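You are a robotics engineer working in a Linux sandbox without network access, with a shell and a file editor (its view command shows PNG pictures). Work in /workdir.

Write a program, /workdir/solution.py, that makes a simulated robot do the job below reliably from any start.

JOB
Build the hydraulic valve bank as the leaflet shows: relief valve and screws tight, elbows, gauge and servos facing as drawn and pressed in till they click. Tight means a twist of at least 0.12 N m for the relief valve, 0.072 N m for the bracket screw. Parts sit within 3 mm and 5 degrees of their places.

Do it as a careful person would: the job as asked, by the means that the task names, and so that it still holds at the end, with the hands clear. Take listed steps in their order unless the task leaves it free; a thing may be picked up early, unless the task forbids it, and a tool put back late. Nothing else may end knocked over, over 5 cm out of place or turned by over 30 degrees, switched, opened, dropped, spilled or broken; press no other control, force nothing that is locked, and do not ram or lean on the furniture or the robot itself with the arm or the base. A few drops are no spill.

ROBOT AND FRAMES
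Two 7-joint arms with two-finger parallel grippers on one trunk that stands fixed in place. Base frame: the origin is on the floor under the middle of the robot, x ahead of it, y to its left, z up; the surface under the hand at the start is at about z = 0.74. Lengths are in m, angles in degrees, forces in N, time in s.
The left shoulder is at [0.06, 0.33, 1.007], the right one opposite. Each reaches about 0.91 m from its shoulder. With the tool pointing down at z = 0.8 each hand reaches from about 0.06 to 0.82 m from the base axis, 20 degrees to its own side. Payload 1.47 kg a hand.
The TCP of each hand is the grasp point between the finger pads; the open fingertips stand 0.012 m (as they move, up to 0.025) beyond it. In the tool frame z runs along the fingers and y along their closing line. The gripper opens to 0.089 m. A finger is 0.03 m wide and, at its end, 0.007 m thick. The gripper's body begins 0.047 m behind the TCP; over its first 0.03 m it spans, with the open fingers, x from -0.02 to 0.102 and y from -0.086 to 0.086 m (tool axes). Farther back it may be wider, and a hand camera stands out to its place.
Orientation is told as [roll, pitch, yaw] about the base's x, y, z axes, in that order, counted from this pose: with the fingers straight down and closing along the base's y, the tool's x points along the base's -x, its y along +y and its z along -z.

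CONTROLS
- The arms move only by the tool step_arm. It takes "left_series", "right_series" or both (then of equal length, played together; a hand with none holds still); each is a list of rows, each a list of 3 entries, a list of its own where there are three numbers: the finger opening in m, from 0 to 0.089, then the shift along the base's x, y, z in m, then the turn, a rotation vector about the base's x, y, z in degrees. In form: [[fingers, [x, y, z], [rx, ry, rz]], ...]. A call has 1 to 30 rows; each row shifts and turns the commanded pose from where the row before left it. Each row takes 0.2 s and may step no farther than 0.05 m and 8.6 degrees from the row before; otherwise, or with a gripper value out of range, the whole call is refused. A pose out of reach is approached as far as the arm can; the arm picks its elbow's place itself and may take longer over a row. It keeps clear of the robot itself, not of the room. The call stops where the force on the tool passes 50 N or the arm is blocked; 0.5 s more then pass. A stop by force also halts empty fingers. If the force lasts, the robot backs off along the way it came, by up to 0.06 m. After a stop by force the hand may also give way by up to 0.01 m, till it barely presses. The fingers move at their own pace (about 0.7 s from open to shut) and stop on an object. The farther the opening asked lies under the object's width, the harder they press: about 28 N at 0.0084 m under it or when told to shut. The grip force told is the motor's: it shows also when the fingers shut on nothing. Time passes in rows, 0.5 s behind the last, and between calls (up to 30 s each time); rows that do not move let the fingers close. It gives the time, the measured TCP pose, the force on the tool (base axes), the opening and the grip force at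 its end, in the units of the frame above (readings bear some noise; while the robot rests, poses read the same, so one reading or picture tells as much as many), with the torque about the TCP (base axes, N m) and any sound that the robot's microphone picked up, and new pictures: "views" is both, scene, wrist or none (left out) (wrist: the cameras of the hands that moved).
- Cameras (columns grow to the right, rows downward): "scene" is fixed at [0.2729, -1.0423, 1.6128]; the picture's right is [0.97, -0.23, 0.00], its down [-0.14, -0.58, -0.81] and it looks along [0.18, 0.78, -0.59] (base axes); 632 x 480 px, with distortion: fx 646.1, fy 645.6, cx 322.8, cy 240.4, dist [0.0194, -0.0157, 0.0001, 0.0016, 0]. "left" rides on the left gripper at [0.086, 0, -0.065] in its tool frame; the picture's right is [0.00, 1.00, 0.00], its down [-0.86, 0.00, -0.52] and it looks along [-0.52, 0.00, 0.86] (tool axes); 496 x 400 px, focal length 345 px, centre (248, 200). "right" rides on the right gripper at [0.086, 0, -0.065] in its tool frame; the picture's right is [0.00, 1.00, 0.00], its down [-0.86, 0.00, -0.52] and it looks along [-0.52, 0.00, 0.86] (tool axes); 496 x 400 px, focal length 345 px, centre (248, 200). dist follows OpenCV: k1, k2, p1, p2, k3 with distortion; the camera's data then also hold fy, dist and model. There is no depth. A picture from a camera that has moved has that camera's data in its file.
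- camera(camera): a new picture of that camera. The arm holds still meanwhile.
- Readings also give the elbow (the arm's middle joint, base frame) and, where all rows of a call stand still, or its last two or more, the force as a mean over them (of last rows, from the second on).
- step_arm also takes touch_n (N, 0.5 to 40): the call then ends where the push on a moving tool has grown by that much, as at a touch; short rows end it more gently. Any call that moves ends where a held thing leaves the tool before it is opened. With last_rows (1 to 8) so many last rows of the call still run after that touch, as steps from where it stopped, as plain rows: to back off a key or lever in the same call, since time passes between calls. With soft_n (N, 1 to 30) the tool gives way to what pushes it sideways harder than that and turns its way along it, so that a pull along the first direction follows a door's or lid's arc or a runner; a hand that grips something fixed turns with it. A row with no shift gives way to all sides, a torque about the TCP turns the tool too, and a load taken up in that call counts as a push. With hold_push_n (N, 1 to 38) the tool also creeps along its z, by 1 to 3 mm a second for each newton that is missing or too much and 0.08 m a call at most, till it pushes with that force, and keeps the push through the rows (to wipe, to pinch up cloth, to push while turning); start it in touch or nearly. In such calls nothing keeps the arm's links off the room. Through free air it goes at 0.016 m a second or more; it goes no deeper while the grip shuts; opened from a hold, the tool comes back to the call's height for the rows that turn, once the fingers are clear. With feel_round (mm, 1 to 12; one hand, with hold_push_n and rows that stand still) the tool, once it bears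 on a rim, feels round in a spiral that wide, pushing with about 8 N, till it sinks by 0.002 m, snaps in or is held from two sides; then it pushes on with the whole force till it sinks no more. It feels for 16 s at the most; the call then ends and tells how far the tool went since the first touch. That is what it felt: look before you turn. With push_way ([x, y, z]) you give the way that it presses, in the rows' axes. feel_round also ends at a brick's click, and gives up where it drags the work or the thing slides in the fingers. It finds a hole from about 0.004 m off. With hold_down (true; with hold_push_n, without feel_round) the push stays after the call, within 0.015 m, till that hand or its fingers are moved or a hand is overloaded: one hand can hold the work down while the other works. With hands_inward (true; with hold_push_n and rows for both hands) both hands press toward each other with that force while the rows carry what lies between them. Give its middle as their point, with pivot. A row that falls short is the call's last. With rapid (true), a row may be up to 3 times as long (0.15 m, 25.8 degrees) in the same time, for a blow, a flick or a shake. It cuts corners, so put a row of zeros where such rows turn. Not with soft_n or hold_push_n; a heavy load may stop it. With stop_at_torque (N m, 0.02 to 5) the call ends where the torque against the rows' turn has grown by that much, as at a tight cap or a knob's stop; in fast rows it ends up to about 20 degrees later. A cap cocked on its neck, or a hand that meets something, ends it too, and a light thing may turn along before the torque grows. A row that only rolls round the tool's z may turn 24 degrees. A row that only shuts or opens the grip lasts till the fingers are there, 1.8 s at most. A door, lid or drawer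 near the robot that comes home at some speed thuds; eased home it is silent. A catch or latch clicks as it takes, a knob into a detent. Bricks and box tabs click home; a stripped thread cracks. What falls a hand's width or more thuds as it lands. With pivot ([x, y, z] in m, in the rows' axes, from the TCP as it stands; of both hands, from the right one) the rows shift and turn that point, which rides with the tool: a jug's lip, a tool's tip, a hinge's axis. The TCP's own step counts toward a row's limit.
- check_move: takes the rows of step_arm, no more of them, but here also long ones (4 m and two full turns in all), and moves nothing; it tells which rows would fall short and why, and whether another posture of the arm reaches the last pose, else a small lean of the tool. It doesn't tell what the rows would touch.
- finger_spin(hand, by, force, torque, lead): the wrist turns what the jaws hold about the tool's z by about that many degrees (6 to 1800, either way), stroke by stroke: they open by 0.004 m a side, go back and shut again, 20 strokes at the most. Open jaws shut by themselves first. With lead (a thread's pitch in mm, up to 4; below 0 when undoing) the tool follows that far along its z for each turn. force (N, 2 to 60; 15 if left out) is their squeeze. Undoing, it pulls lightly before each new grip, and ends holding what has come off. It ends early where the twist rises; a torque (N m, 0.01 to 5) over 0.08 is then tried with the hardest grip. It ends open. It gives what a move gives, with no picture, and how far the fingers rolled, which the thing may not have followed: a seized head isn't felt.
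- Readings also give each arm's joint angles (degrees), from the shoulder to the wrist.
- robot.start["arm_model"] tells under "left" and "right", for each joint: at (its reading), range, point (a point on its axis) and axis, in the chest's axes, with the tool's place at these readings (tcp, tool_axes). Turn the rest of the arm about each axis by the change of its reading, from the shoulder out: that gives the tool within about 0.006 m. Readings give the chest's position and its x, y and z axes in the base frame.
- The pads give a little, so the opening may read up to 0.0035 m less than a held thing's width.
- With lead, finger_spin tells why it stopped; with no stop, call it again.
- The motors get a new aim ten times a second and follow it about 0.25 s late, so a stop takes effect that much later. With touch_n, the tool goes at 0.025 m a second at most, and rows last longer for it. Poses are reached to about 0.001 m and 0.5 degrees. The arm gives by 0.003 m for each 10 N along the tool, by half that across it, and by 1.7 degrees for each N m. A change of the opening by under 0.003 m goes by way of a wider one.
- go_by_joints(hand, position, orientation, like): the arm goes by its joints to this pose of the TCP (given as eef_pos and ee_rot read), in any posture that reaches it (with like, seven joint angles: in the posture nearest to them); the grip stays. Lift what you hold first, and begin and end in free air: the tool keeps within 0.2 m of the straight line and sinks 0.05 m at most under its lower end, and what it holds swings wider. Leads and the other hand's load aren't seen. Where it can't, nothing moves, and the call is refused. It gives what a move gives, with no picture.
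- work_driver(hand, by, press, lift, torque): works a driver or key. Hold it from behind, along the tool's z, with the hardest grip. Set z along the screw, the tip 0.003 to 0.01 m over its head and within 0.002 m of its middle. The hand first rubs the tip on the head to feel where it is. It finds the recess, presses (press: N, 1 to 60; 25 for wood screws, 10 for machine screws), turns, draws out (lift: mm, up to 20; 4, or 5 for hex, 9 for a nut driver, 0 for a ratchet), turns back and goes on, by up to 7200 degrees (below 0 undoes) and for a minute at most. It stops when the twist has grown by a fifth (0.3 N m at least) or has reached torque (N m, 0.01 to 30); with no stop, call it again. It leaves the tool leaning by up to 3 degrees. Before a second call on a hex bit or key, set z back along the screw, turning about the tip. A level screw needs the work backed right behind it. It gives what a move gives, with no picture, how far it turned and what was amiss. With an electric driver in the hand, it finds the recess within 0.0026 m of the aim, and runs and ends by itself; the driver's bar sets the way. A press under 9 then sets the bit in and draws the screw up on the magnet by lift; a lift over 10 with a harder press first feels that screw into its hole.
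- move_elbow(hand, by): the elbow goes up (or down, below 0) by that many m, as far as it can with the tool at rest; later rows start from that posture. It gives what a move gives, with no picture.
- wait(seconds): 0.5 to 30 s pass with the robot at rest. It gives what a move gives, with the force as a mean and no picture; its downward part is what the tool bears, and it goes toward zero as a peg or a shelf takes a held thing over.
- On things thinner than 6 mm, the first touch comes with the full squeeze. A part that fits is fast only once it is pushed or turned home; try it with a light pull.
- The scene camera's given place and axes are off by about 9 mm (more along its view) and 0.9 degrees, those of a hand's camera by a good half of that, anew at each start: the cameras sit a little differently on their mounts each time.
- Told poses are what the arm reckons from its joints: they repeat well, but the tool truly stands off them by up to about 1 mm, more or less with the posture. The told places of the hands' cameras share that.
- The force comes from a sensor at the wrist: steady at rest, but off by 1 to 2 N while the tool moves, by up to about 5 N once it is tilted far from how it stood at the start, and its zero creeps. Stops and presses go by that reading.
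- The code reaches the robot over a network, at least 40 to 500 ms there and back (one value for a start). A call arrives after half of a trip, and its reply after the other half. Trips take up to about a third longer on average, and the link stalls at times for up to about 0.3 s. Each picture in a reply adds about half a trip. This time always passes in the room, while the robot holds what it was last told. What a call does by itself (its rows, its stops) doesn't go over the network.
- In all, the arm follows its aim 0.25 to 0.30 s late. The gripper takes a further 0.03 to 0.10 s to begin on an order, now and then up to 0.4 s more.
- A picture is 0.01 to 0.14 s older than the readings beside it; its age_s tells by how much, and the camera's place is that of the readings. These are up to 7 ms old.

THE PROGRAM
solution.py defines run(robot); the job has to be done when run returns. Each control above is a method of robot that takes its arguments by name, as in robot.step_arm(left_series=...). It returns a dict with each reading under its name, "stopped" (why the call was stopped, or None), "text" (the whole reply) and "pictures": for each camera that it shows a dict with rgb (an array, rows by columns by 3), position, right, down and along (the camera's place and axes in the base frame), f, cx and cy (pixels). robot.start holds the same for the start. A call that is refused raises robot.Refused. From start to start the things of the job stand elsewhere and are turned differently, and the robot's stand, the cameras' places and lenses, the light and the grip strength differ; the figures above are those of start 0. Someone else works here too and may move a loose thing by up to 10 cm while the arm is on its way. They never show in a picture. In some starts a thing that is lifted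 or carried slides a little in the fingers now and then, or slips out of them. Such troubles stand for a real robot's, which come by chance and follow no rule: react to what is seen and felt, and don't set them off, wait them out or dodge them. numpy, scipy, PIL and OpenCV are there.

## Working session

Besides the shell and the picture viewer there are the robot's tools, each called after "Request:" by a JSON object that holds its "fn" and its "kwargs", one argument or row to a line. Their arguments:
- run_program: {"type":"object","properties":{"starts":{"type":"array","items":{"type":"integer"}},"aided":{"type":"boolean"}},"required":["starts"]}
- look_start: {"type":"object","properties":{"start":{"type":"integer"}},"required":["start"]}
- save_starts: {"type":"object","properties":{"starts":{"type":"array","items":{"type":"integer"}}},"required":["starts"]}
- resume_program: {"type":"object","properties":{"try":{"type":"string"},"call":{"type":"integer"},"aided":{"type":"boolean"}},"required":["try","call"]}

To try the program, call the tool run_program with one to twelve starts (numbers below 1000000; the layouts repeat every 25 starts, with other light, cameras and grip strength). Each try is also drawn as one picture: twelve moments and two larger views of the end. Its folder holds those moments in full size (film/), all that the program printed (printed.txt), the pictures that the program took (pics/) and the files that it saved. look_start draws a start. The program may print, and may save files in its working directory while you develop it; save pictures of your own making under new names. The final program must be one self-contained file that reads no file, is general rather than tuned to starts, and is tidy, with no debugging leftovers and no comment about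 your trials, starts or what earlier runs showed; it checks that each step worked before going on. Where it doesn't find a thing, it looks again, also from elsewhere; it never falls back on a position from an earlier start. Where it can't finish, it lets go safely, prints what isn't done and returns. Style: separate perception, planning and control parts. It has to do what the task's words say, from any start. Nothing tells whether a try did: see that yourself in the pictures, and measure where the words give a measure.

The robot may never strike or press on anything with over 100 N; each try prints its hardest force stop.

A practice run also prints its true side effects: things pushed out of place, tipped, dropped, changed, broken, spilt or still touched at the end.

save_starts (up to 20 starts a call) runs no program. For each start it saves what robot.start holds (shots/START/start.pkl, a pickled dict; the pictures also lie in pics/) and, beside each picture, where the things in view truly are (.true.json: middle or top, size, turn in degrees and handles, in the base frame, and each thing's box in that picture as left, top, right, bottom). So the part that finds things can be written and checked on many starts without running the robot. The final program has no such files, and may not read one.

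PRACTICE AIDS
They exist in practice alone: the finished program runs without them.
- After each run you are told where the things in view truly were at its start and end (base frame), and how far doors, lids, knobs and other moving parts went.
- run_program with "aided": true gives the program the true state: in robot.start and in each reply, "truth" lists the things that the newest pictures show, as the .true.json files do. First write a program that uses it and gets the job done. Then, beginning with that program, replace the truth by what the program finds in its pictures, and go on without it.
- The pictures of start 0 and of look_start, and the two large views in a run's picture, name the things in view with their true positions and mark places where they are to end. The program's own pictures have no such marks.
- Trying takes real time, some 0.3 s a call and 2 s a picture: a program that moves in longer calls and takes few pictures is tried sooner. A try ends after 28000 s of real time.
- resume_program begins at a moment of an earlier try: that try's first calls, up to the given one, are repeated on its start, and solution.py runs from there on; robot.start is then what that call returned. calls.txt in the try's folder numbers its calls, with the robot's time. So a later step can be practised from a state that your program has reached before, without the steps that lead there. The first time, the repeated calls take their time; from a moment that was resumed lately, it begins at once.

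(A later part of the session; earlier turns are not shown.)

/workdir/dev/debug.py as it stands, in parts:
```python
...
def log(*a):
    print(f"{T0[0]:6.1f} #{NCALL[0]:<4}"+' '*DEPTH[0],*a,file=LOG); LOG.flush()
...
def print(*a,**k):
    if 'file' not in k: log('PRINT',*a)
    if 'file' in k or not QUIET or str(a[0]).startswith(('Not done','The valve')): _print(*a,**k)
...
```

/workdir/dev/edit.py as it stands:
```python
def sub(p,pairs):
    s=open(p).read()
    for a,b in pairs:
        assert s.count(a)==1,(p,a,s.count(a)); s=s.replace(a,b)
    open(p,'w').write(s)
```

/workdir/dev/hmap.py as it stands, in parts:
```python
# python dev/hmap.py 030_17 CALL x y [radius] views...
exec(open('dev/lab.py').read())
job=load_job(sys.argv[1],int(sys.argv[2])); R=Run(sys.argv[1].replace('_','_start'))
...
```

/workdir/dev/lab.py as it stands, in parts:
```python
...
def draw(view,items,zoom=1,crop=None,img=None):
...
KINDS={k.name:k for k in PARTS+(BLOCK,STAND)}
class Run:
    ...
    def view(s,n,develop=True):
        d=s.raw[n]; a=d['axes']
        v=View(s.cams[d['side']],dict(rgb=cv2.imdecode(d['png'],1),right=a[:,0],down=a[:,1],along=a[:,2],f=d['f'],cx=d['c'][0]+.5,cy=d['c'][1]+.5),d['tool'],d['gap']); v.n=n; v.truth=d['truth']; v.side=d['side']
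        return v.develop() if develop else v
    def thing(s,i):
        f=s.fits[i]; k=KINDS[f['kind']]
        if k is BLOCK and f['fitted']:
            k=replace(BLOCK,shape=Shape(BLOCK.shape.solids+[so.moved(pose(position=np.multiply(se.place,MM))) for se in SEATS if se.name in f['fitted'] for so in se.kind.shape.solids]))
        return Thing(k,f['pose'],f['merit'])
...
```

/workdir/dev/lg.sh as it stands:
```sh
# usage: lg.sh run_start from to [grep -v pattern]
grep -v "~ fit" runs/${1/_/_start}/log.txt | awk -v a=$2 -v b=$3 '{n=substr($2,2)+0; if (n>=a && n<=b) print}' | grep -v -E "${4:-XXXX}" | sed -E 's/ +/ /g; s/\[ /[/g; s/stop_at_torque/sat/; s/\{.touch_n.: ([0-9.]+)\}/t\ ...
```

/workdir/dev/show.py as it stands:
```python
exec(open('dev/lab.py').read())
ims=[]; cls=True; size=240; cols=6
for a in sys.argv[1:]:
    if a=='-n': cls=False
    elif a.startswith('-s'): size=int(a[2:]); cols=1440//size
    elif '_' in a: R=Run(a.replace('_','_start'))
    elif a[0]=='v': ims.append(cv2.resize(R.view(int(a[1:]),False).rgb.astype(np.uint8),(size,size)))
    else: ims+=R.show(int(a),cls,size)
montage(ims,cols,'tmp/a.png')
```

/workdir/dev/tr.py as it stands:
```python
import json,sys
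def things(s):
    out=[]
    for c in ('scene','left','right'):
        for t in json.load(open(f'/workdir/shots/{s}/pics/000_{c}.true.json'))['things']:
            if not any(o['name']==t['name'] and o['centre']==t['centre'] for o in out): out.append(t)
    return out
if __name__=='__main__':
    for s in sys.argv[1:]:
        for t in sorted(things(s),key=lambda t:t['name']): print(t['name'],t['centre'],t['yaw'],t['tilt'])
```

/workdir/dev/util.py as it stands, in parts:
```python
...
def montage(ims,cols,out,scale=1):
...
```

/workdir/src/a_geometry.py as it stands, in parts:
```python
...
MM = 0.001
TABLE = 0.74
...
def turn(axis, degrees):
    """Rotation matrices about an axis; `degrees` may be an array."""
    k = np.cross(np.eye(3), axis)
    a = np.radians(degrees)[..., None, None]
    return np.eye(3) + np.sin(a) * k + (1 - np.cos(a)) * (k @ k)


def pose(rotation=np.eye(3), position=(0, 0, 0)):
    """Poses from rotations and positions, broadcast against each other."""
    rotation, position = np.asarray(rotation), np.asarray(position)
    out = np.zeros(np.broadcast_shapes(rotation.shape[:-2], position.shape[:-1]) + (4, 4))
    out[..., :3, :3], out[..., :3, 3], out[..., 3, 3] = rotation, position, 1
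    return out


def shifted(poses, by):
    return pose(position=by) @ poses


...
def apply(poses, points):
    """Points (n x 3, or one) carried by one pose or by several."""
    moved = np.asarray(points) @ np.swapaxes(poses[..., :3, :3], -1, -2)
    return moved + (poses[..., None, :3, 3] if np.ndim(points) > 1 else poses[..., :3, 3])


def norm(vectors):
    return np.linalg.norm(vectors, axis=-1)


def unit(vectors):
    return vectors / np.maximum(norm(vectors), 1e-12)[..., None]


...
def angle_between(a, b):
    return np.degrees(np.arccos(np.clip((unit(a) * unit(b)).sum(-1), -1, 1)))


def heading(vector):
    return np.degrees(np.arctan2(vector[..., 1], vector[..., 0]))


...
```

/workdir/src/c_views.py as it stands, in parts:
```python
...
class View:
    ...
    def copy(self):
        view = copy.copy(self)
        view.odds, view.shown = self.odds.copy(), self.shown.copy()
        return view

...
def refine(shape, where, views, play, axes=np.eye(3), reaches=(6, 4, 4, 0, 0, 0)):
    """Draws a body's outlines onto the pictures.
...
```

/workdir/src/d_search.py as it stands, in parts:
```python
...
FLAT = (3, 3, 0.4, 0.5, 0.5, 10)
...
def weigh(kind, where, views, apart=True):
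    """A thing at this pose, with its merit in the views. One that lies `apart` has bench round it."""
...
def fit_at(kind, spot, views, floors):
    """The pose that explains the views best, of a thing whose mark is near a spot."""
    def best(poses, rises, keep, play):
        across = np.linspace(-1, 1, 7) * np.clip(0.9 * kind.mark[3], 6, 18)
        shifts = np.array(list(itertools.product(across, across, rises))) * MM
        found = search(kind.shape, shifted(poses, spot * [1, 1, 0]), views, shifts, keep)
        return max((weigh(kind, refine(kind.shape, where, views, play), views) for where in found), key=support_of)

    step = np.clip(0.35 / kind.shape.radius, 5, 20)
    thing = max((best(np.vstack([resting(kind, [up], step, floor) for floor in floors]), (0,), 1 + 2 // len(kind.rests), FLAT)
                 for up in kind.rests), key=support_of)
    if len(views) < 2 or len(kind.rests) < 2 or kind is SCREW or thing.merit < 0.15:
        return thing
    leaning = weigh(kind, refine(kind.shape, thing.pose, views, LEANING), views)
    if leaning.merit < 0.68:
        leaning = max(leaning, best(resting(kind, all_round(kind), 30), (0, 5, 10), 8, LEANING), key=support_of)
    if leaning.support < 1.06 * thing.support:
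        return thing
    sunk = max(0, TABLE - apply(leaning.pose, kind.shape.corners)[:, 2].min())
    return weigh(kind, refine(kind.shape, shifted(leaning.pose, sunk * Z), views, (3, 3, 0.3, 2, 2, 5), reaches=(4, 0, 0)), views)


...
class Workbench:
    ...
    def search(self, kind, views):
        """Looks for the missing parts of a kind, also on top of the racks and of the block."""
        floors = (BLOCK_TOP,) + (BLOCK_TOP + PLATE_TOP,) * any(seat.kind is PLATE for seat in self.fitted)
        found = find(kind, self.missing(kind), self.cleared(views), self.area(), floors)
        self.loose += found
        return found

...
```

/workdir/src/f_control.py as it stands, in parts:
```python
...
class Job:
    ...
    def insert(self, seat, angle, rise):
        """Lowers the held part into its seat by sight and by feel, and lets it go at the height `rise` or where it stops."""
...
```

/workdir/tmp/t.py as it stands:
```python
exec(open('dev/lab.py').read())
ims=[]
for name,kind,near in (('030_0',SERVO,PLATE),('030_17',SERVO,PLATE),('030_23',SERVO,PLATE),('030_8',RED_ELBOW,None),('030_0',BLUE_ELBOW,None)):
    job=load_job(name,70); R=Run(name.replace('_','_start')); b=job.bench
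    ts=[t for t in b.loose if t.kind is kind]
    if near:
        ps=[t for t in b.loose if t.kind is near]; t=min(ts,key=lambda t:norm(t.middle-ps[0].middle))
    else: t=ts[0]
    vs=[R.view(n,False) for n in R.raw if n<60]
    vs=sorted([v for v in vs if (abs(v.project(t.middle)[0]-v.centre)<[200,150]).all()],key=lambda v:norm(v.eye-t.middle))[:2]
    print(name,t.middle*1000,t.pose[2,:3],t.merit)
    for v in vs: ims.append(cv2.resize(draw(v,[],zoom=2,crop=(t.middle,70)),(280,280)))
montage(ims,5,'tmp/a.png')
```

View /workdir/tmp/a.png

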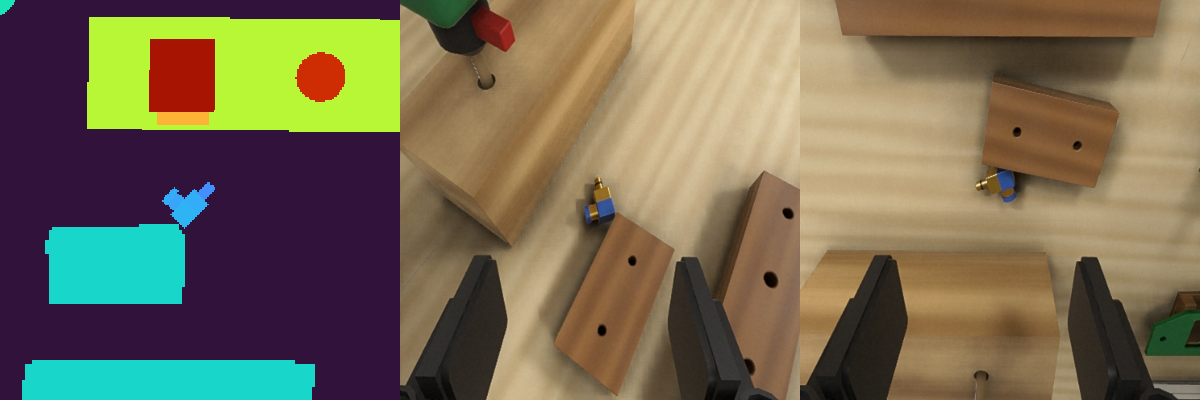

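```bash
cd /workdir && sed -i 's/vs=\[R.view(n,False) for n in R.raw if n<60\]/vs=[R.view(n) for n in sorted([n for n in R.raw if n<60],key=lambda n:norm(R.raw[n]["tool"][:3,3]-t.middle))[:7]]/' tmp/t.py && python tmp/t.py && echo ok
```

```text
030_0 [653.29 247.94 758.26] [0.77 0.05 0.64] 0.7559446389302382
030_17 [595.51 231.48 766.66] [-0.01  0.11  0.99] 0.6947210774369106
030_23 [812.4  206.46 747.07] [-1. -0. -0.] 0.8359656014529935
030_8 [ 532.07 -294.71  745.5 ] [-1. -0.  0.] 0.6932130279461024
030_0 [ 407.66 -344.42  750.45] [-0. -1.  0.] 0.7145617965358072
ok
```

View /workdir/tmp/a.png

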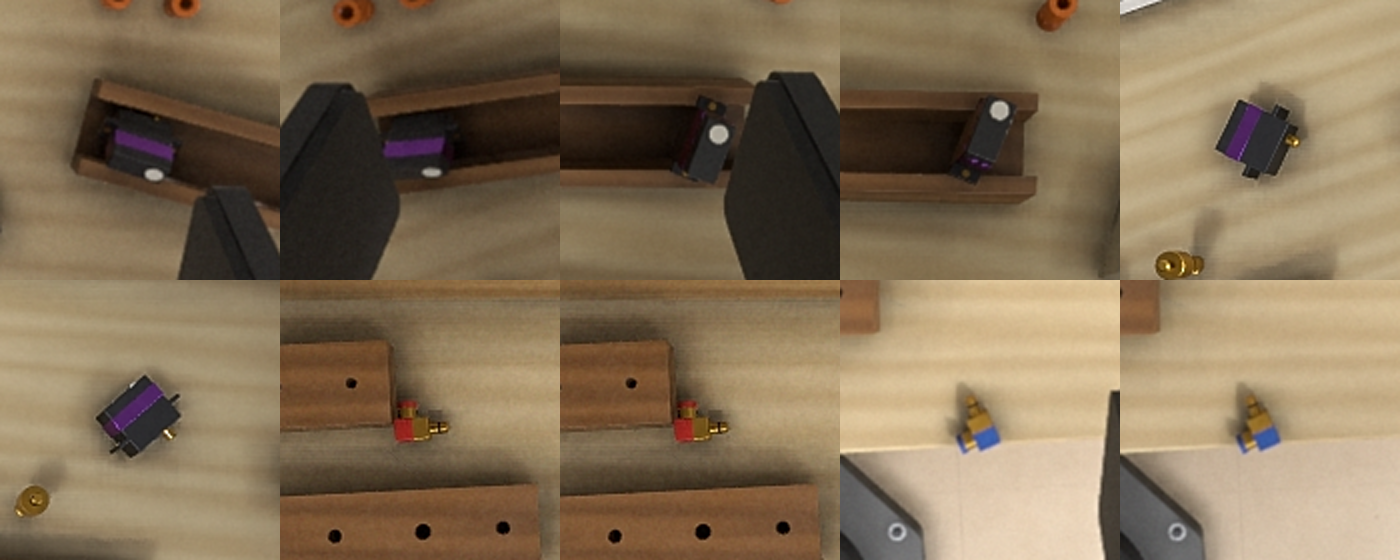

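```bash
cd /workdir && W=185 bash dev/lg.sh 030_0 245 420 "moved|travel|HELD|follow .* valve block|off |step t[46]|~ follow" | cut -d' ' -f3- | head -64
```

```text
#245 check coupling 3
#246 ~ seated 94 (v246) coupling m0.84 [570.8 -42.4 772.3] yaw-97.4 up[0 0 100] e[0.8 0.6 0.6] tyaw-104.0 tilt0
#246 = find_placed 1.909 
#246 fill blue elbow
#246 examine blue elbow m0.71 [411.4 -343. 745.9] yaw110.1 up[0 -100 0] e[3.7 -2.4 4.4] tyaw-90.0 tilt90
#251 = search (blue elbow m0.75 [410.2 -345.6 746.4] yaw-116.5 up[-100 0 0] e[0.9 -0.8 0.4] tyaw-90.0 tilt90) 
#251 pick blue elbow m0.75 [410.2 -345.6 746.4] yaw-116.5 up[-100 0 0] e[0.9 -0.8 0.4] tyaw-90.0 tilt90 blue elbow
#251 = grasp (right [397.8 -344.6 774.1] tilt20 q[-9 9 0 142 16 47 24], hold w22 slant98 [18.4 -8. 22.9] ROUGH) [14s]
#251 park
#259 . step t6 [398.8 -342.4 789.6] f [-0.5 0.3 -1. ] tz-0.01 gap28.8 g0.0 j7 24.5 
#260 . step t4 [399. -342.5 774.9] f [-0.2 0.7 -1. ] tz0.02 gap28.8 g0.1 j7 23.8 
#261 . step t4 [398.2 -343.7 773.7] f [-0.4 0.3 -0.7] tz0.0 gap28.8 g0.0 j7 24.2 
#264 = seating None 
#264 lay_down blue elbow
#264 = laying [463.8 -36.8 745.9] up[-100 1 1] [11s]
#268 . step t4 [462.5 -23.9 779.5] f [-0.2 0. 0.5] tz-0.02 gap21.2 g27.9 j7 140.5 
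#269 . step t2.5 [462.2 -24.6 773.5] f [-0.1 -0.2 1.1] tz-0.03 gap21.2 g27.7 j7 138.7 stopped in row 6: TOUCH
#271 examine blue elbow m0.00 [463.8 -36.8 745.9] yaw168.8 up[-100 1 1] e[61.8 309.9 -46.1] tyaw30.0 tilt90
#276 = search (blue elbow m0.83 [464.3 -37.5 746. ] yaw123.5 up[-100 0 0] e[0.3 -0.8 -0. ] tyaw-158.0 tilt90) [9s]
#276 pick blue elbow m0.83 [464.3 -37.5 746. ] yaw123.5 up[-100 0 0] e[0.3 -0.8 -0. ] tyaw-158.0 tilt90 blue elbow
#276 = grasp (right [455. -11.5 766. ] tilt65 q[66 52 -6 90 -47 85 146], hold w21 slant25 [-6.6 4.6 33.2]) [13s]
#276 PRINT blue elbow: there is no room over the place
#276 pick blue elbow m0.83 [464.3 -37.5 746. ] yaw123.5 up[-100 0 0] e[0.3 -0.8 -0. ] tyaw-158.0 tilt90 blue elbow
#276 = grasp (right [455. -11.5 766. ] tilt65 q[66 52 -6 90 -47 85 146], hold w21 slant25 [-6.6 4.6 33.2]) [14s]
#276 PRINT blue elbow: there is no room over the place
#276 pick blue elbow m0.83 [464.3 -37.5 746. ] yaw123.5 up[-100 0 0] e[0.3 -0.8 -0. ] tyaw-158.0 tilt90 blue elbow
#276 = grasp (right [454.6 -10.9 766.9] tilt65 q[66 52 -6 90 -47 85 145], hold w21 slant25 [-7.1 4.6 34.2]) [19s]
#276 PRINT blue elbow: there is no room over the place
#276 pick blue elbow m0.83 [464.3 -37.5 746. ] yaw123.5 up[-100 0 0] e[0.3 -0.8 -0. ] tyaw-158.0 tilt90 blue elbow
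#276 = grasp (right [455. -11.5 766. ] tilt65 q[66 52 -6 90 -47 85 146], hold w21 slant25 [-6.6 4.6 33.2]) [16s]
#276 PRINT blue elbow: there is no room over the place
#276 pick blue elbow m0.83 [464.3 -37.5 746. ] yaw123.5 up[-100 0 0] e[0.3 -0.8 -0. ] tyaw-158.0 tilt90 blue elbow
#276 = grasp (right [455. -11.5 766. ] tilt65 q[66 52 -6 90 -47 85 146], hold w21 slant25 [-6.6 4.6 33.2]) [8s]
#276 PRINT blue elbow: there is no room over the place
#276 pick blue elbow m0.83 [464.3 -37.5 746. ] yaw123.5 up[-100 0 0] e[0.3 -0.8 -0. ] tyaw-158.0 tilt90 blue elbow
#276 = grasp (right [455. -11.5 766. ] tilt65 q[66 52 -6 90 -47 85 146], hold w21 slant25 [-6.6 4.6 33.2]) [8s]
#276 PRINT blue elbow: there is no room over the place
#276 pick blue elbow m0.83 [464.3 -37.5 746. ] yaw123.5 up[-100 0 0] e[0.3 -0.8 -0. ] tyaw-158.0 tilt90 blue elbow
#276 = grasp (right [455. -11.5 766. ] tilt65 q[66 52 -6 90 -47 85 146], hold w21 slant25 [-6.6 4.6 33.2]) [8s]
#276 PRINT blue elbow: there is no room over the place
#276 pick blue elbow m0.83 [464.3 -37.5 746. ] yaw123.5 up[-100 0 0] e[0.3 -0.8 -0. ] tyaw-158.0 tilt90 blue elbow
#276 = grasp (left [455.5 -12.6 768. ] tilt60 q[28 46 -3 138 -35 -65 0], hold w21 slant30 [-6. 4.6 33.6]) [7s]
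#276 park
#283 . step t6 [456.5 -13.1 784.3] f [0.3 -0.1 -0.1] tz-0.01 gap28.0 g0.0 j7 -0.6 
#284 . step t4 [455.5 -12.4 767.8] f [0.6 -0.2 0. ] tz-0.05 gap28.0 g0.0 j7 -2.1 
#285 . step t4 [455.5 -13.8 767.9] f [0.4 -0.1 -0.1] tz-0.03 gap28.0 g0.1 j7 -2.2 
#288 PRINT blue elbow: the fingers did not shut squarely on the blue elbow
#288 examine blue elbow m0.83 [464.8 -38.2 745.9] yaw117.2 up[-100 0 1] e[0.8 -1.5 -0.1] tyaw-158.0 tilt90
#296 = search (blue elbow m0.73 [479.8 19.2 745.4] yaw138.2 up[-100 0 0] e[1.7 -0.1 -0.6] tyaw-160.0 tilt90) 
#296 examine blue elbow m0.73 [479.8 19.2 745.4] yaw138.2 up[-100 0 0] e[1.7 -0.1 -0.6] tyaw-160.0 tilt90
#302 = search (blue elbow m0.78 [478.5 18.9 745.7] yaw99.6 up[-99 -4 11] e[0.6 -0.4 0.3] tyaw-160.0 tilt90) 
#302 pick blue elbow m0.78 [478.5 18.9 745.7] yaw99.6 up[-99 -4 11] e[0.6 -0.4 0.3] tyaw-160.0 tilt90 blue elbow
#302 = grasp (left [470.4 41.2 770.7] tilt53 q[23 40 -8 141 -45 -57 1], hold w21 slant30 [-6. 4.5 33.6]) [18s]
#306 . step t6 [470.8 40.3 786.3] f [0.6 0. -0.1] tz-0.04 gap28.0 g0.0 j7 0.6 
#307 . step t4 [469.9 40.9 770.7] f [0.4 -0.1 -0.2] tz-0.02 gap28.0 g0.1 j7 -1.1 
#310 = seating (-180, 0.00275) 
#310 insert blue elbow -180 0.00275
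#317 . step t4 [533.5 -85.1 805.9] f [0.3 0.1 -0.3] tz0.04 gap21.2 g27.6 j7 -42.3 
#319 . step t4 [532.8 -85. 803.6] f [0.3 0. -0.4] tz0.03 gap21.2 g28.2 j7 -42.0 
#321 . step t4 [532.9 -85.3 800.2] f [0.3 0.2 -0.2] tz0.03 gap21.2 g27.4 j7 -41.7 
#322 . step t3 [533.4 -84.3 795.7] f [0.3 0.2 -0.5] tz0.0 gap21.2 g28.5 j7 -41.8 stopped in row 7: TOUCH
#324 park
#327 PRINT Not done: blue elbow, red elbow, gauge, servo plate, bracket screw 1, bracket screw 2, servo 1, servo 2, servo 3
#327 END real 667.291309595108 cpu 147.730409888
```

```bash
cd /workdir && grep -E "#28[0-9] " runs/030_start0/log.txt | grep -E "follow|moved" | cut -c1-170; cat > tmp/t.py <<'EOF'
import re,glob
for f in sorted(glob.glob('runs/0[23][0-9]_start*/log.txt')):
    L=open(f).read().split('\n'); 
    for i,l in enumerate(L):
        m=re.search(r'= grasp \((\w+) .*tilt(\d+) .*hold (w\d+ slant\d+ \[.*?\]( ROUGH)?)',l)
        if m and ('elbow' in L[i-1][:45] or 'servo m' in L[i-1][:45]):
            out='?'
            for k in L[i+1:i+40]:
                if 'PRINT' in k: out=k.split(': ')[-1][:30]; break
                if 'HELD' in k: out='ok '+re.sub(' +',' ',k.split('HELD')[1])[:60]; break
            if 'no room' not in out: print(f[5:8],f.split('start')[1][:2],L[i-1].split()[3][:5],m[1][0],'tilt',m[2],re.sub(' +',' ',m[3]),out)
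EOF
python tmp/t.py | tail -42
```

```text
 550.7 #282    ~ follow 100 (v282) blue elbow m0.80 [464.8 -38.2 745.9] yaw117.2 up[-100    0    1] e[ 0.8 -1.5 -0.1] tyaw-158.0 tilt90
 550.7 #282         moved [ 0.5 -0.7 -0.1] [0.2 0.1 0.3]
028 8/ blue r tilt 60 w21 slant30 [-5.5 4.6 32.6] no way is clear for the arm
028 8/ blue r tilt 60 w21 slant30 [-5.5 4.6 32.6] no way is clear for the arm
028 8/ blue r tilt 60 w21 slant30 [-5.5 4.6 32.6] no way is clear for the arm
028 8/ blue r tilt 60 w21 slant30 [-5.5 4.6 32.6] no way is clear for the arm
028 8/ blue r tilt 60 w21 slant30 [-5.5 4.6 32.6] no way is clear for the arm
028 8/ blue r tilt 60 w21 slant30 [-5.5 4.6 32.6] no way is clear for the arm
028 8/ blue r tilt 60 w21 slant30 [-5.5 4.6 32.6] no way is clear for the arm
028 8/ blue r tilt 60 w21 slant30 [-5.5 4.6 32.6] no way is clear for the arm
028 8/ blue r tilt 60 w21 slant30 [-5.5 4.6 32.6] no way is clear for the arm
030 0/ blue r tilt 20 w22 slant98 [18.4 -8. 22.9] ROUGH ok  kept [-100 1 1] e[ 1.1 -0.6 0.3] tyaw30.0 tilt90
030 0/ blue l tilt 60 w21 slant30 [-6. 4.6 33.6] the fingers did not shut squar
030 0/ blue l tilt 53 w21 slant30 [-6. 4.5 33.6] ok  kept [-99 -4 12] e[ 1.1 -0.8 0.4] tyaw-138.0 tilt90
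030 1/ blue l tilt 0 w21 slant90 [-1.3 4.5 21.5] ok  kept [-100 1 0] e[ 0.4 0.5 -1.8] tyaw84.0 tilt90
030 1/ blue r tilt 65 w21 slant25 [-7.1 4.5 34.2] ok  kept [-100 1 0] e[ 1.3 -1. -0.5] tyaw-127.0 tilt90
030 1/ red r tilt 53 w21 slant30 [-5.5 4.5 32.6] ok  SLID [-99 -1 13] e[-0.3 0.1 4.7] tyaw-27.0 tilt90
030 17 blue l tilt 20 w26 slant66 [13.5 -9.4 26.3] ROUGH the fingers did not shut squar
030 17 blue l tilt 20 w26 slant75 [13. -9.4 26.9] ROUGH the fingers did not shut squar
030 19 blue r tilt 18 w21 slant65 [-1.9 4.5 25.4] ok  kept [-99 6 12] e[ 0.4 0.4 -0.5] tyaw-54.0 tilt90
030 19 blue l tilt 64 w21 slant25 [-6.6 4.5 33.2] ok  kept [-100 0 2] e[ 0.1 -1.3 0.6] tyaw81.0 tilt90
030 19 red l tilt 0 w21 slant90 [-0.8 4.5 20.5] ok  kept [-100 0 1] e[-2.4 -0.4 -0.7] tyaw96.0 tilt90
030 19 red r tilt 65 w21 slant25 [-7.1 4.5 34.2] ok  kept [-100 0 1] e[ 0.1 0.3 -0.7] tyaw131.0 tilt90
030 2/ blue r tilt 0 w21 slant90 [-0.7 -4.5 20. ] ok  kept [-100 0 1] e[-2. 0.2 -0.5] tyaw-109.0 tilt90
030 2/ blue r tilt 65 w21 slant25 [-7.1 4.5 34.2] ok  kept [-100 1 1] e[-0.5 1.6 -0.5] tyaw42.0 tilt90
030 2/ red r tilt 3 w21 slant90 [11.7 4.5 21. ] ok  kept [-100 2 5] e[-0. -0.7 -1.6] tyaw-101.0 tilt90
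030 2/ red r tilt 65 w21 slant25 [-7.3 4.6 35.2] ok  kept [-100 -1 1] e[ 1.7 -0.8 -1.7] tyaw-92.0 tilt90
030 23 blue r tilt 60 w21 slant20 [-6.2 4.5 33.1] ok  kept [-99 -2 17] e[ 0.1 -0.6 -0.1] tyaw101.0 tilt90
030 23 red r tilt 0 w21 slant90 [-1.3 4.6 21.5] ok  kept [-100 0 0] e[0.3 0.9 0.1] tyaw3.0 tilt90
030 23 red r tilt 65 w21 slant25 [-7.1 4.5 34.2] ok  kept [-100 -1 1] e[ 1.1 0.1 -2.1] tyaw-97.0 tilt90
030 7/ blue r tilt 50 w21 slant40 [-4. 4.5 32.2] ok  kept [-100 0 0] e[-1.5 2.1 -0.3] tyaw171.0 tilt90
030 7/ red r tilt 65 w21 slant25 [-7.1 4.5 34.2] ok  kept [-100 0 1] e[0.3 1.1 0.1] tyaw-114.0 tilt90
030 7/ servo r tilt 40 w29 slant130 [-22.8 0. 14.2] ok  kept [-100 0 0] e[-1.1 -0.1 -0.9] tyaw152.0 tilt90
030 7/ servo l tilt 60 w29 slant30 [-3. 0. 33.6] ok  kept [-100 -1 0] e[ 0.2 -0.7 -0.1] tyaw97.0 tilt90
030 7/ servo l tilt 0 w29 slant90 [-23.5 -0. 19.7] ok  kept [-100 0 1] e[ 0.2 -1. -0.3] tyaw104.0 tilt90
030 7/ servo l tilt 0 w29 slant90 [20.5 -0. 18.2] ok  kept [100 0 0] e[-0.1 -1.4 -0.5] tyaw-12.0 tilt90
030 7/ servo l tilt 65 w29 slant25 [-4.2 -0. 34.2] ok  kept [-100 0 1] e[ 0.6 -1.5 -0.2] tyaw155.0 tilt90
030 7/ servo l tilt 0 w29 slant90 [-20.5 -0. 18.2] ok  kept [-100 0 0] e[-1.2 -1.7 0.2] tyaw-29.0 tilt90
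030 7/ servo l tilt 60 w29 slant30 [-3. -0. 33.6] ok  kept [100 -1 0] e[-0.9 -1.1 -0.2] tyaw-16.0 tilt90
030 7/ servo l tilt 10 w29 slant10 [-2.2 -0. 29.5] the servo is not where it was
030 8/ blue r tilt 0 w30 slant82 [ 3.7 -4.5 20.7] ROUGH ok  SLID [-99 -2 15] e[-0.2 -2.3 -2.3] tyaw-20.0 tilt89
030 8/ blue l tilt 55 w21 slant25 [-5.1 4.5 32.7] ok  kept [-99 -2 17] e[ 0.4 0.4 -0.2] tyaw-121.0 tilt90
030 8/ red r tilt 0 w14 slant90 [-8.8 -0.1 21.5] ROUGH ok  kept [-100 0 1] e[-0.1 -1.5 -0.6] tyaw-168.0 tilt90
030 8/ red r tilt 65 w21 slant25 [-7.1 4.6 34.2] ok  kept [-100 0 1] e[0. 0.3 0.4] tyaw28.0 tilt90
```

```bash
cd /workdir && cat > tmp/t.py <<'EOF'
exec(open('dev/lab.py').read())
ims=[]
for name in ('030_0','030_1','030_8','030_17','030_19','030_23','030_7'):
    R=Run(name.replace('_','_start'))
    for i,f in enumerate(R.fits):
        k=KINDS[f['kind']]
        if f['tag']=='fit' and len(k.rests)>1 and f['merit']>0.45:
            up=f['pose'][2,:3]; off=min(angle_between(up,unit(np.array(r,float))) for r in k.rests) if not k.round else min(abs(angle_between(up,Z)-angle_between(unit(np.array(r,float)),Z)) for r in k.rests)
            if off>3:
                vs=[R.view(n) for n in f['views']]; t=R.thing(i)
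                tr=[x for v in vs for x in (v.truth or []) if norm(np.array(x['centre'])-t.middle)<0.012]
                r=min(k.rests,key=lambda r:angle_between(up,unit(np.array(r,float))))
                flat=f['pose'].copy(); rot=Rotation.align_vectors([Z],[flat[:3,:3]@unit(np.array(r,float))])[0].as_matrix(); flat[:3,:3]=rot@flat[:3,:3]
                flat[:3,3]+=t.middle-apply(flat,k.shape.middle); flat[2,3]+=TABLE-apply(flat,k.shape.corners)[:,2].min()
                a=weigh(k,refine(k.shape,flat,vs,FLAT),vs); b=weigh(k,f['pose'],vs)
                print(name,i,k.name,len(vs),'off',round(off),'tilt',round(angle_between(up,Z)),'true',tr[0]['tilt'] if tr else None,tr[0]['centre'][2] if tr else None,f"merit {a.merit:.2f} {b.merit:.2f} ratio {b.support/max(a.support,1e-9):.2f}")
                if 'elbow' in k.name and len(vs)==2 and len(ims)<12:
                    for w in (a,b): ims.append(cv2.resize(draw(vs[0],[(k.shape,w.pose)],zoom=3,crop=(t.middle,45)),(230,230)))
montage(ims,6,'tmp/a.png')
EOF
python tmp/t.py
```

```text
030_0 6 servo 4 off 40 tilt 50 true 48 0.758 merit 0.25 0.76 ratio 65299174827.86
030_0 102 blue elbow 2 off 7 tilt 83 true 90 0.746 merit 0.74 0.78 ratio 1.07
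030_1 7 red elbow 3 off 79 tilt 83 true 90 0.746 merit 0.43 0.58 ratio 14182724160.41
030_1 8 blue elbow 3 off 85 tilt 83 true 90 0.746 merit 0.39 0.59 ratio 14674561469.15
030_1 119 red elbow 2 off 7 tilt 83 true 90 0.746 merit 0.82 0.81 ratio 0.97
030_1 134 gauge 2 off 8 tilt 8 true 0 0.754 merit 0.93 0.98 ratio 1.07
030_1 138 gauge 2 off 39 tilt 51 true 92 0.754 merit 0.32 0.46 ratio 3.90
030_1 161 gauge 2 off 38 tilt 38 true 92 0.754 merit 0.23 0.61 ratio 18612480049.11
030_8 8 blue elbow 4 off 85 tilt 82 true 90 0.746 merit 0.65 0.56 ratio 0.48
030_8 95 blue elbow 2 off 8 tilt 82 true 90 0.746 merit 0.80 0.84 ratio 1.07
030_8 98 blue elbow 2 off 10 tilt 80 true 90 0.746 merit 0.82 0.85 ratio 1.07
030_17 6 servo 4 off 90 tilt 6 true 0 0.767 merit 0.16 0.69 ratio 48233100046.57
030_17 94 blue elbow 2 off 10 tilt 80 true 90 0.746 merit 0.69 0.77 ratio 1.16
030_17 98 blue elbow 2 off 9 tilt 81 true 90 0.746 merit 0.65 0.70 ratio 1.09
030_19 94 blue elbow 2 off 8 tilt 83 true 90 0.746 merit 0.73 0.77 ratio 1.09
030_23 6 servo 4 off 89 tilt 25 true 28 0.757 merit 0.26 0.77 ratio 56434122495.43
030_23 115 blue elbow 2 off 10 tilt 80 true 90 0.746 merit 0.80 0.84 ratio 1.08
030_23 199 servo 4 off 89 tilt 25 true 28 0.757 merit 0.27 0.73 ratio 54159431769.16
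030_7 7 red elbow 4 off 4 tilt 86 true 90 0.746 merit 0.69 0.68 ratio 0.99
030_7 8 blue elbow 2 off 7 tilt 83 true 90 0.746 merit 0.72 0.73 ratio 1.07
030_7 11 coupling 2 off 5 tilt 5 true 0 0.748 merit 0.77 0.81 ratio 1.09
```

View /workdir/tmp/a.png

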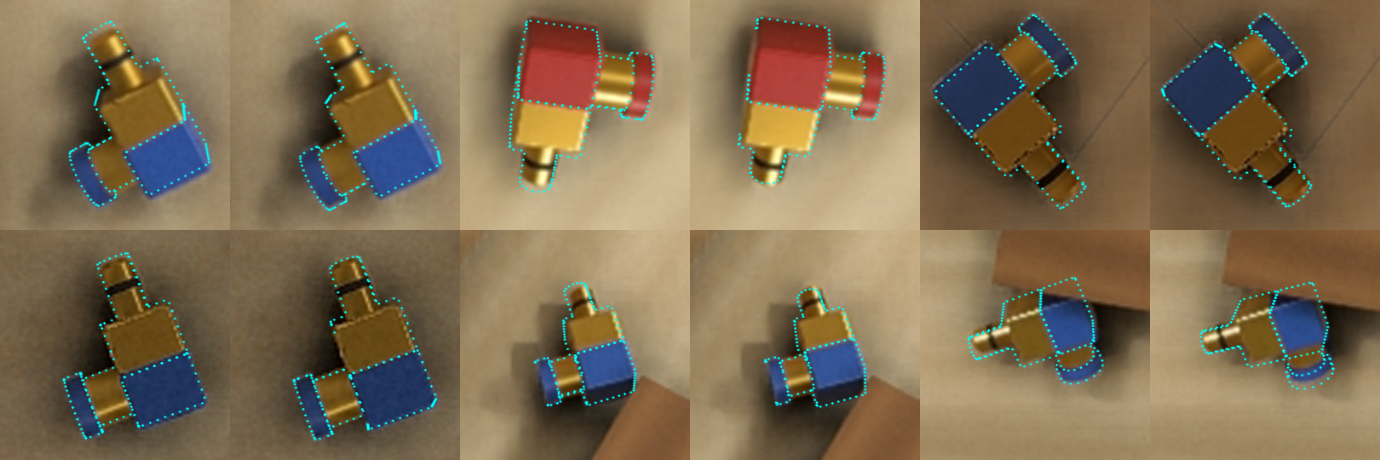

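```bash
cd /workdir && cat > tmp/e.py <<'EOF'
import sys; sys.path.insert(0,'dev')
from edit import sub
sub('src/d_search.py',[('''    sunk = max(0, TABLE - apply(leaning.pose, kind.shape.corners)[:, 2].min())
    return weigh(kind, refine(kind.shape, shifted(leaning.pose, sunk * Z), views, (3, 3, 0.3, 2, 2, 5), reaches=(4, 0, 0)), views)
''','''    return weigh(kind, refine(kind.shape, settled(leaning), views, (3, 3, 0.3, 0.5, 0.5, 5), reaches=(4, 0, 0)), views)


def settled(thing):
    """The pose of a thing without the small leans and gaps that come from the fit alone."""
    ups = unit(np.array(thing.kind.rests, float)) @ (thing.pose[:3, :3] @ turn(Z, heading(thing.pose[2, :3]) * thing.kind.round)).T
    up = ups[ups[:, 2].argmax()]
    rotation = Rotation.align_vectors([Z], [up])[0].as_matrix() if angle_between(up, Z) < 14 else np.eye(3)
    where = pose(rotation, thing.middle - rotation @ thing.middle) @ thing.pose
    gap = apply(where, thing.kind.shape.corners)[:, 2].min() - TABLE
    return shifted(where, -gap * Z * (gap < 2.5 * MM))
''')])
EOF
python tmp/e.py; W=170 bash dev/lg.sh 030_1 385 440 "moved|travel|HELD|follow .* valve block|off |step t[46]" | cut -d' ' -f3- | head -34; python dev/show.py 030_1 138 161 028_13 v414 -s240
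```

```text
#385 . step t4 [576.5 -7.1 795.4] f [0.8 -0.6 -0.3] tz0.01 gap19.2 g0.1 j7 35.9 
#388 . step t14 [576.6 -7.4 794. ] f [-5.3 -4.2 11.4] tz0.02 gap12.2 g27.2 j7 37.4 heard: snap
#390 check red elbow
#391 ~ seated 133 (v391) red elbow m0.73 [576.3 -7.4 760.8] yaw-95.9 up[0 0 100] e[-0.2 0. -1.2] tyaw-95.0 tilt0
#391 = find_placed 0.2979 
#391 fill gauge
#391 examine gauge m0.99 [510.4 -333.1 747.8] yaw115.3 up[0 0 100] e[1.4 0.9 -1.1] tyaw115.0 tilt0
#396 = search (gauge m0.98 [506.9 -333.3 748.9] yaw110.3 up[6 12 99] e[-1.5 0.7 -0.1] tyaw115.0 tilt0) 
#396 pick gauge m0.98 [506.9 -333.3 748.9] yaw110.3 up[6 12 99] e[-1.5 0.7 -0.1] tyaw115.0 tilt0 gauge
#396 = grasp (right [509.8 -341.5 780. ] tilt8 q[-2 19 0 125 1 44 97], hold w28 slant0 [-8. 0. 31.3]) 
#399 ~ follow 136 (v399) gauge m0.91 [506.2 -334. 748.8] yaw110.2 up[9 10 99] e[-2.2 -0.2 -0.2] tyaw115.0 tilt0
#400 . step t6 [508.6 -343.6 795.6] f [0.2 -0.3 -0.3] tz0.01 gap34.6 g0.0 j7 94.0 
#401 . step t4 [508.9 -343.4 779.7] f [0.5 -0.5 -0.9] tz0.0 gap34.6 g0.0 j7 94.4 
#403 PRINT gauge: the part has slipped out of the fingers
#403 look_for gauge
#408 = search (gauge m0.73 [494.3 -331.9 752.7] yaw173.4 up[100 0 0] e[-0.6 0.1 -1.4] tyaw77.0 tilt92) 
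#408 examine gauge m0.73 [494.3 -331.9 752.7] yaw173.4 up[100 0 0] e[-0.6 0.1 -1.4] tyaw77.0 tilt92
#412 = search (gauge m0.46 [492.7 -335.8 748.1] yaw93.7 up[-53 -56 63] e[-0.8 -3. -2.7] tyaw77.0 tilt92) 
#412 pick gauge m0.46 [492.7 -335.8 748.1] yaw93.7 up[-53 -56 63] e[-0.8 -3. -2.7] tyaw77.0 tilt92 gauge
#412 = grasp (right [476.8 -345.5 776.8] tilt35 q[-14 16 -1 161 -29 -32 77], hold w28 slant30 [-6.7 -0. 33.5]) [11s]
#415 ~ follow 139 (v415) gauge m0.43 [496. -332.1 748.1] yaw104.9 up[-37 -68 63] e[2. -0.8 -2.7] tyaw77.0 tilt92
#416 . step t6 [481.1 -351.2 789.5] f [-0.1 -0.9 0.5] tz0.04 gap33.9 g0.0 j7 101.6 
#417 . step t4 [482.5 -350.1 773.8] f [0.4 -2.1 2.8] tz0.05 gap33.9 g0.0 j7 98.2 
#418 . step t4 [482. -350.6 772.6] f [-0.2 -1.4 2.8] tz0.05 gap33.9 g0.0 j7 98.0 
#421 PRINT gauge: the fingers did not shut squarely on the gauge
#421 examine gauge m0.46 [496. -332.1 748.1] yaw104.9 up[-37 -68 63] e[2. -0.8 -2.7] tyaw77.0 tilt92
#428 = search (gauge m0.43 [493.8 -320.7 748.3] yaw59.0 up[-6 -69 73] e[-1. 0.3 -2.1] tyaw46.0 tilt92) 
#428 pick gauge m0.43 [493.8 -320.7 748.3] yaw59.0 up[-6 -69 73] e[-1. 0.3 -2.1] tyaw46.0 tilt92 gauge
#428 = grasp (right [472.4 -303.1 775.5] tilt37 q[4 17 0 164 1 -38 -91], hold w28 slant25 [-18.7 0. 34.1]) [9s]
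#431 ~ follow 141 (v431) gauge m0.74 [491. -315.5 748. ] yaw58.9 up[-7 -69 72] e[-3.8 5.5 -2.3] tyaw46.0 tilt92
#432 . step t6 [469.6 -297. 792.8] f [0. -1.3 0.6] tz0.1 gap34.9 g0.0 j7 -92.7 
#433 . step t4 [469.9 -298.3 774.8] f [-0.2 -1.3 0.5] tz0.1 gap34.9 g0.0 j7 -92.7 
#434 . step t4 [469.4 -298.2 774.4] f [-0.1 -1.3 0.4] tz0.1 gap34.9 g0.1 j7 -93.1 
#437 PRINT gauge: the fingers did not shut squarely on the gauge
```

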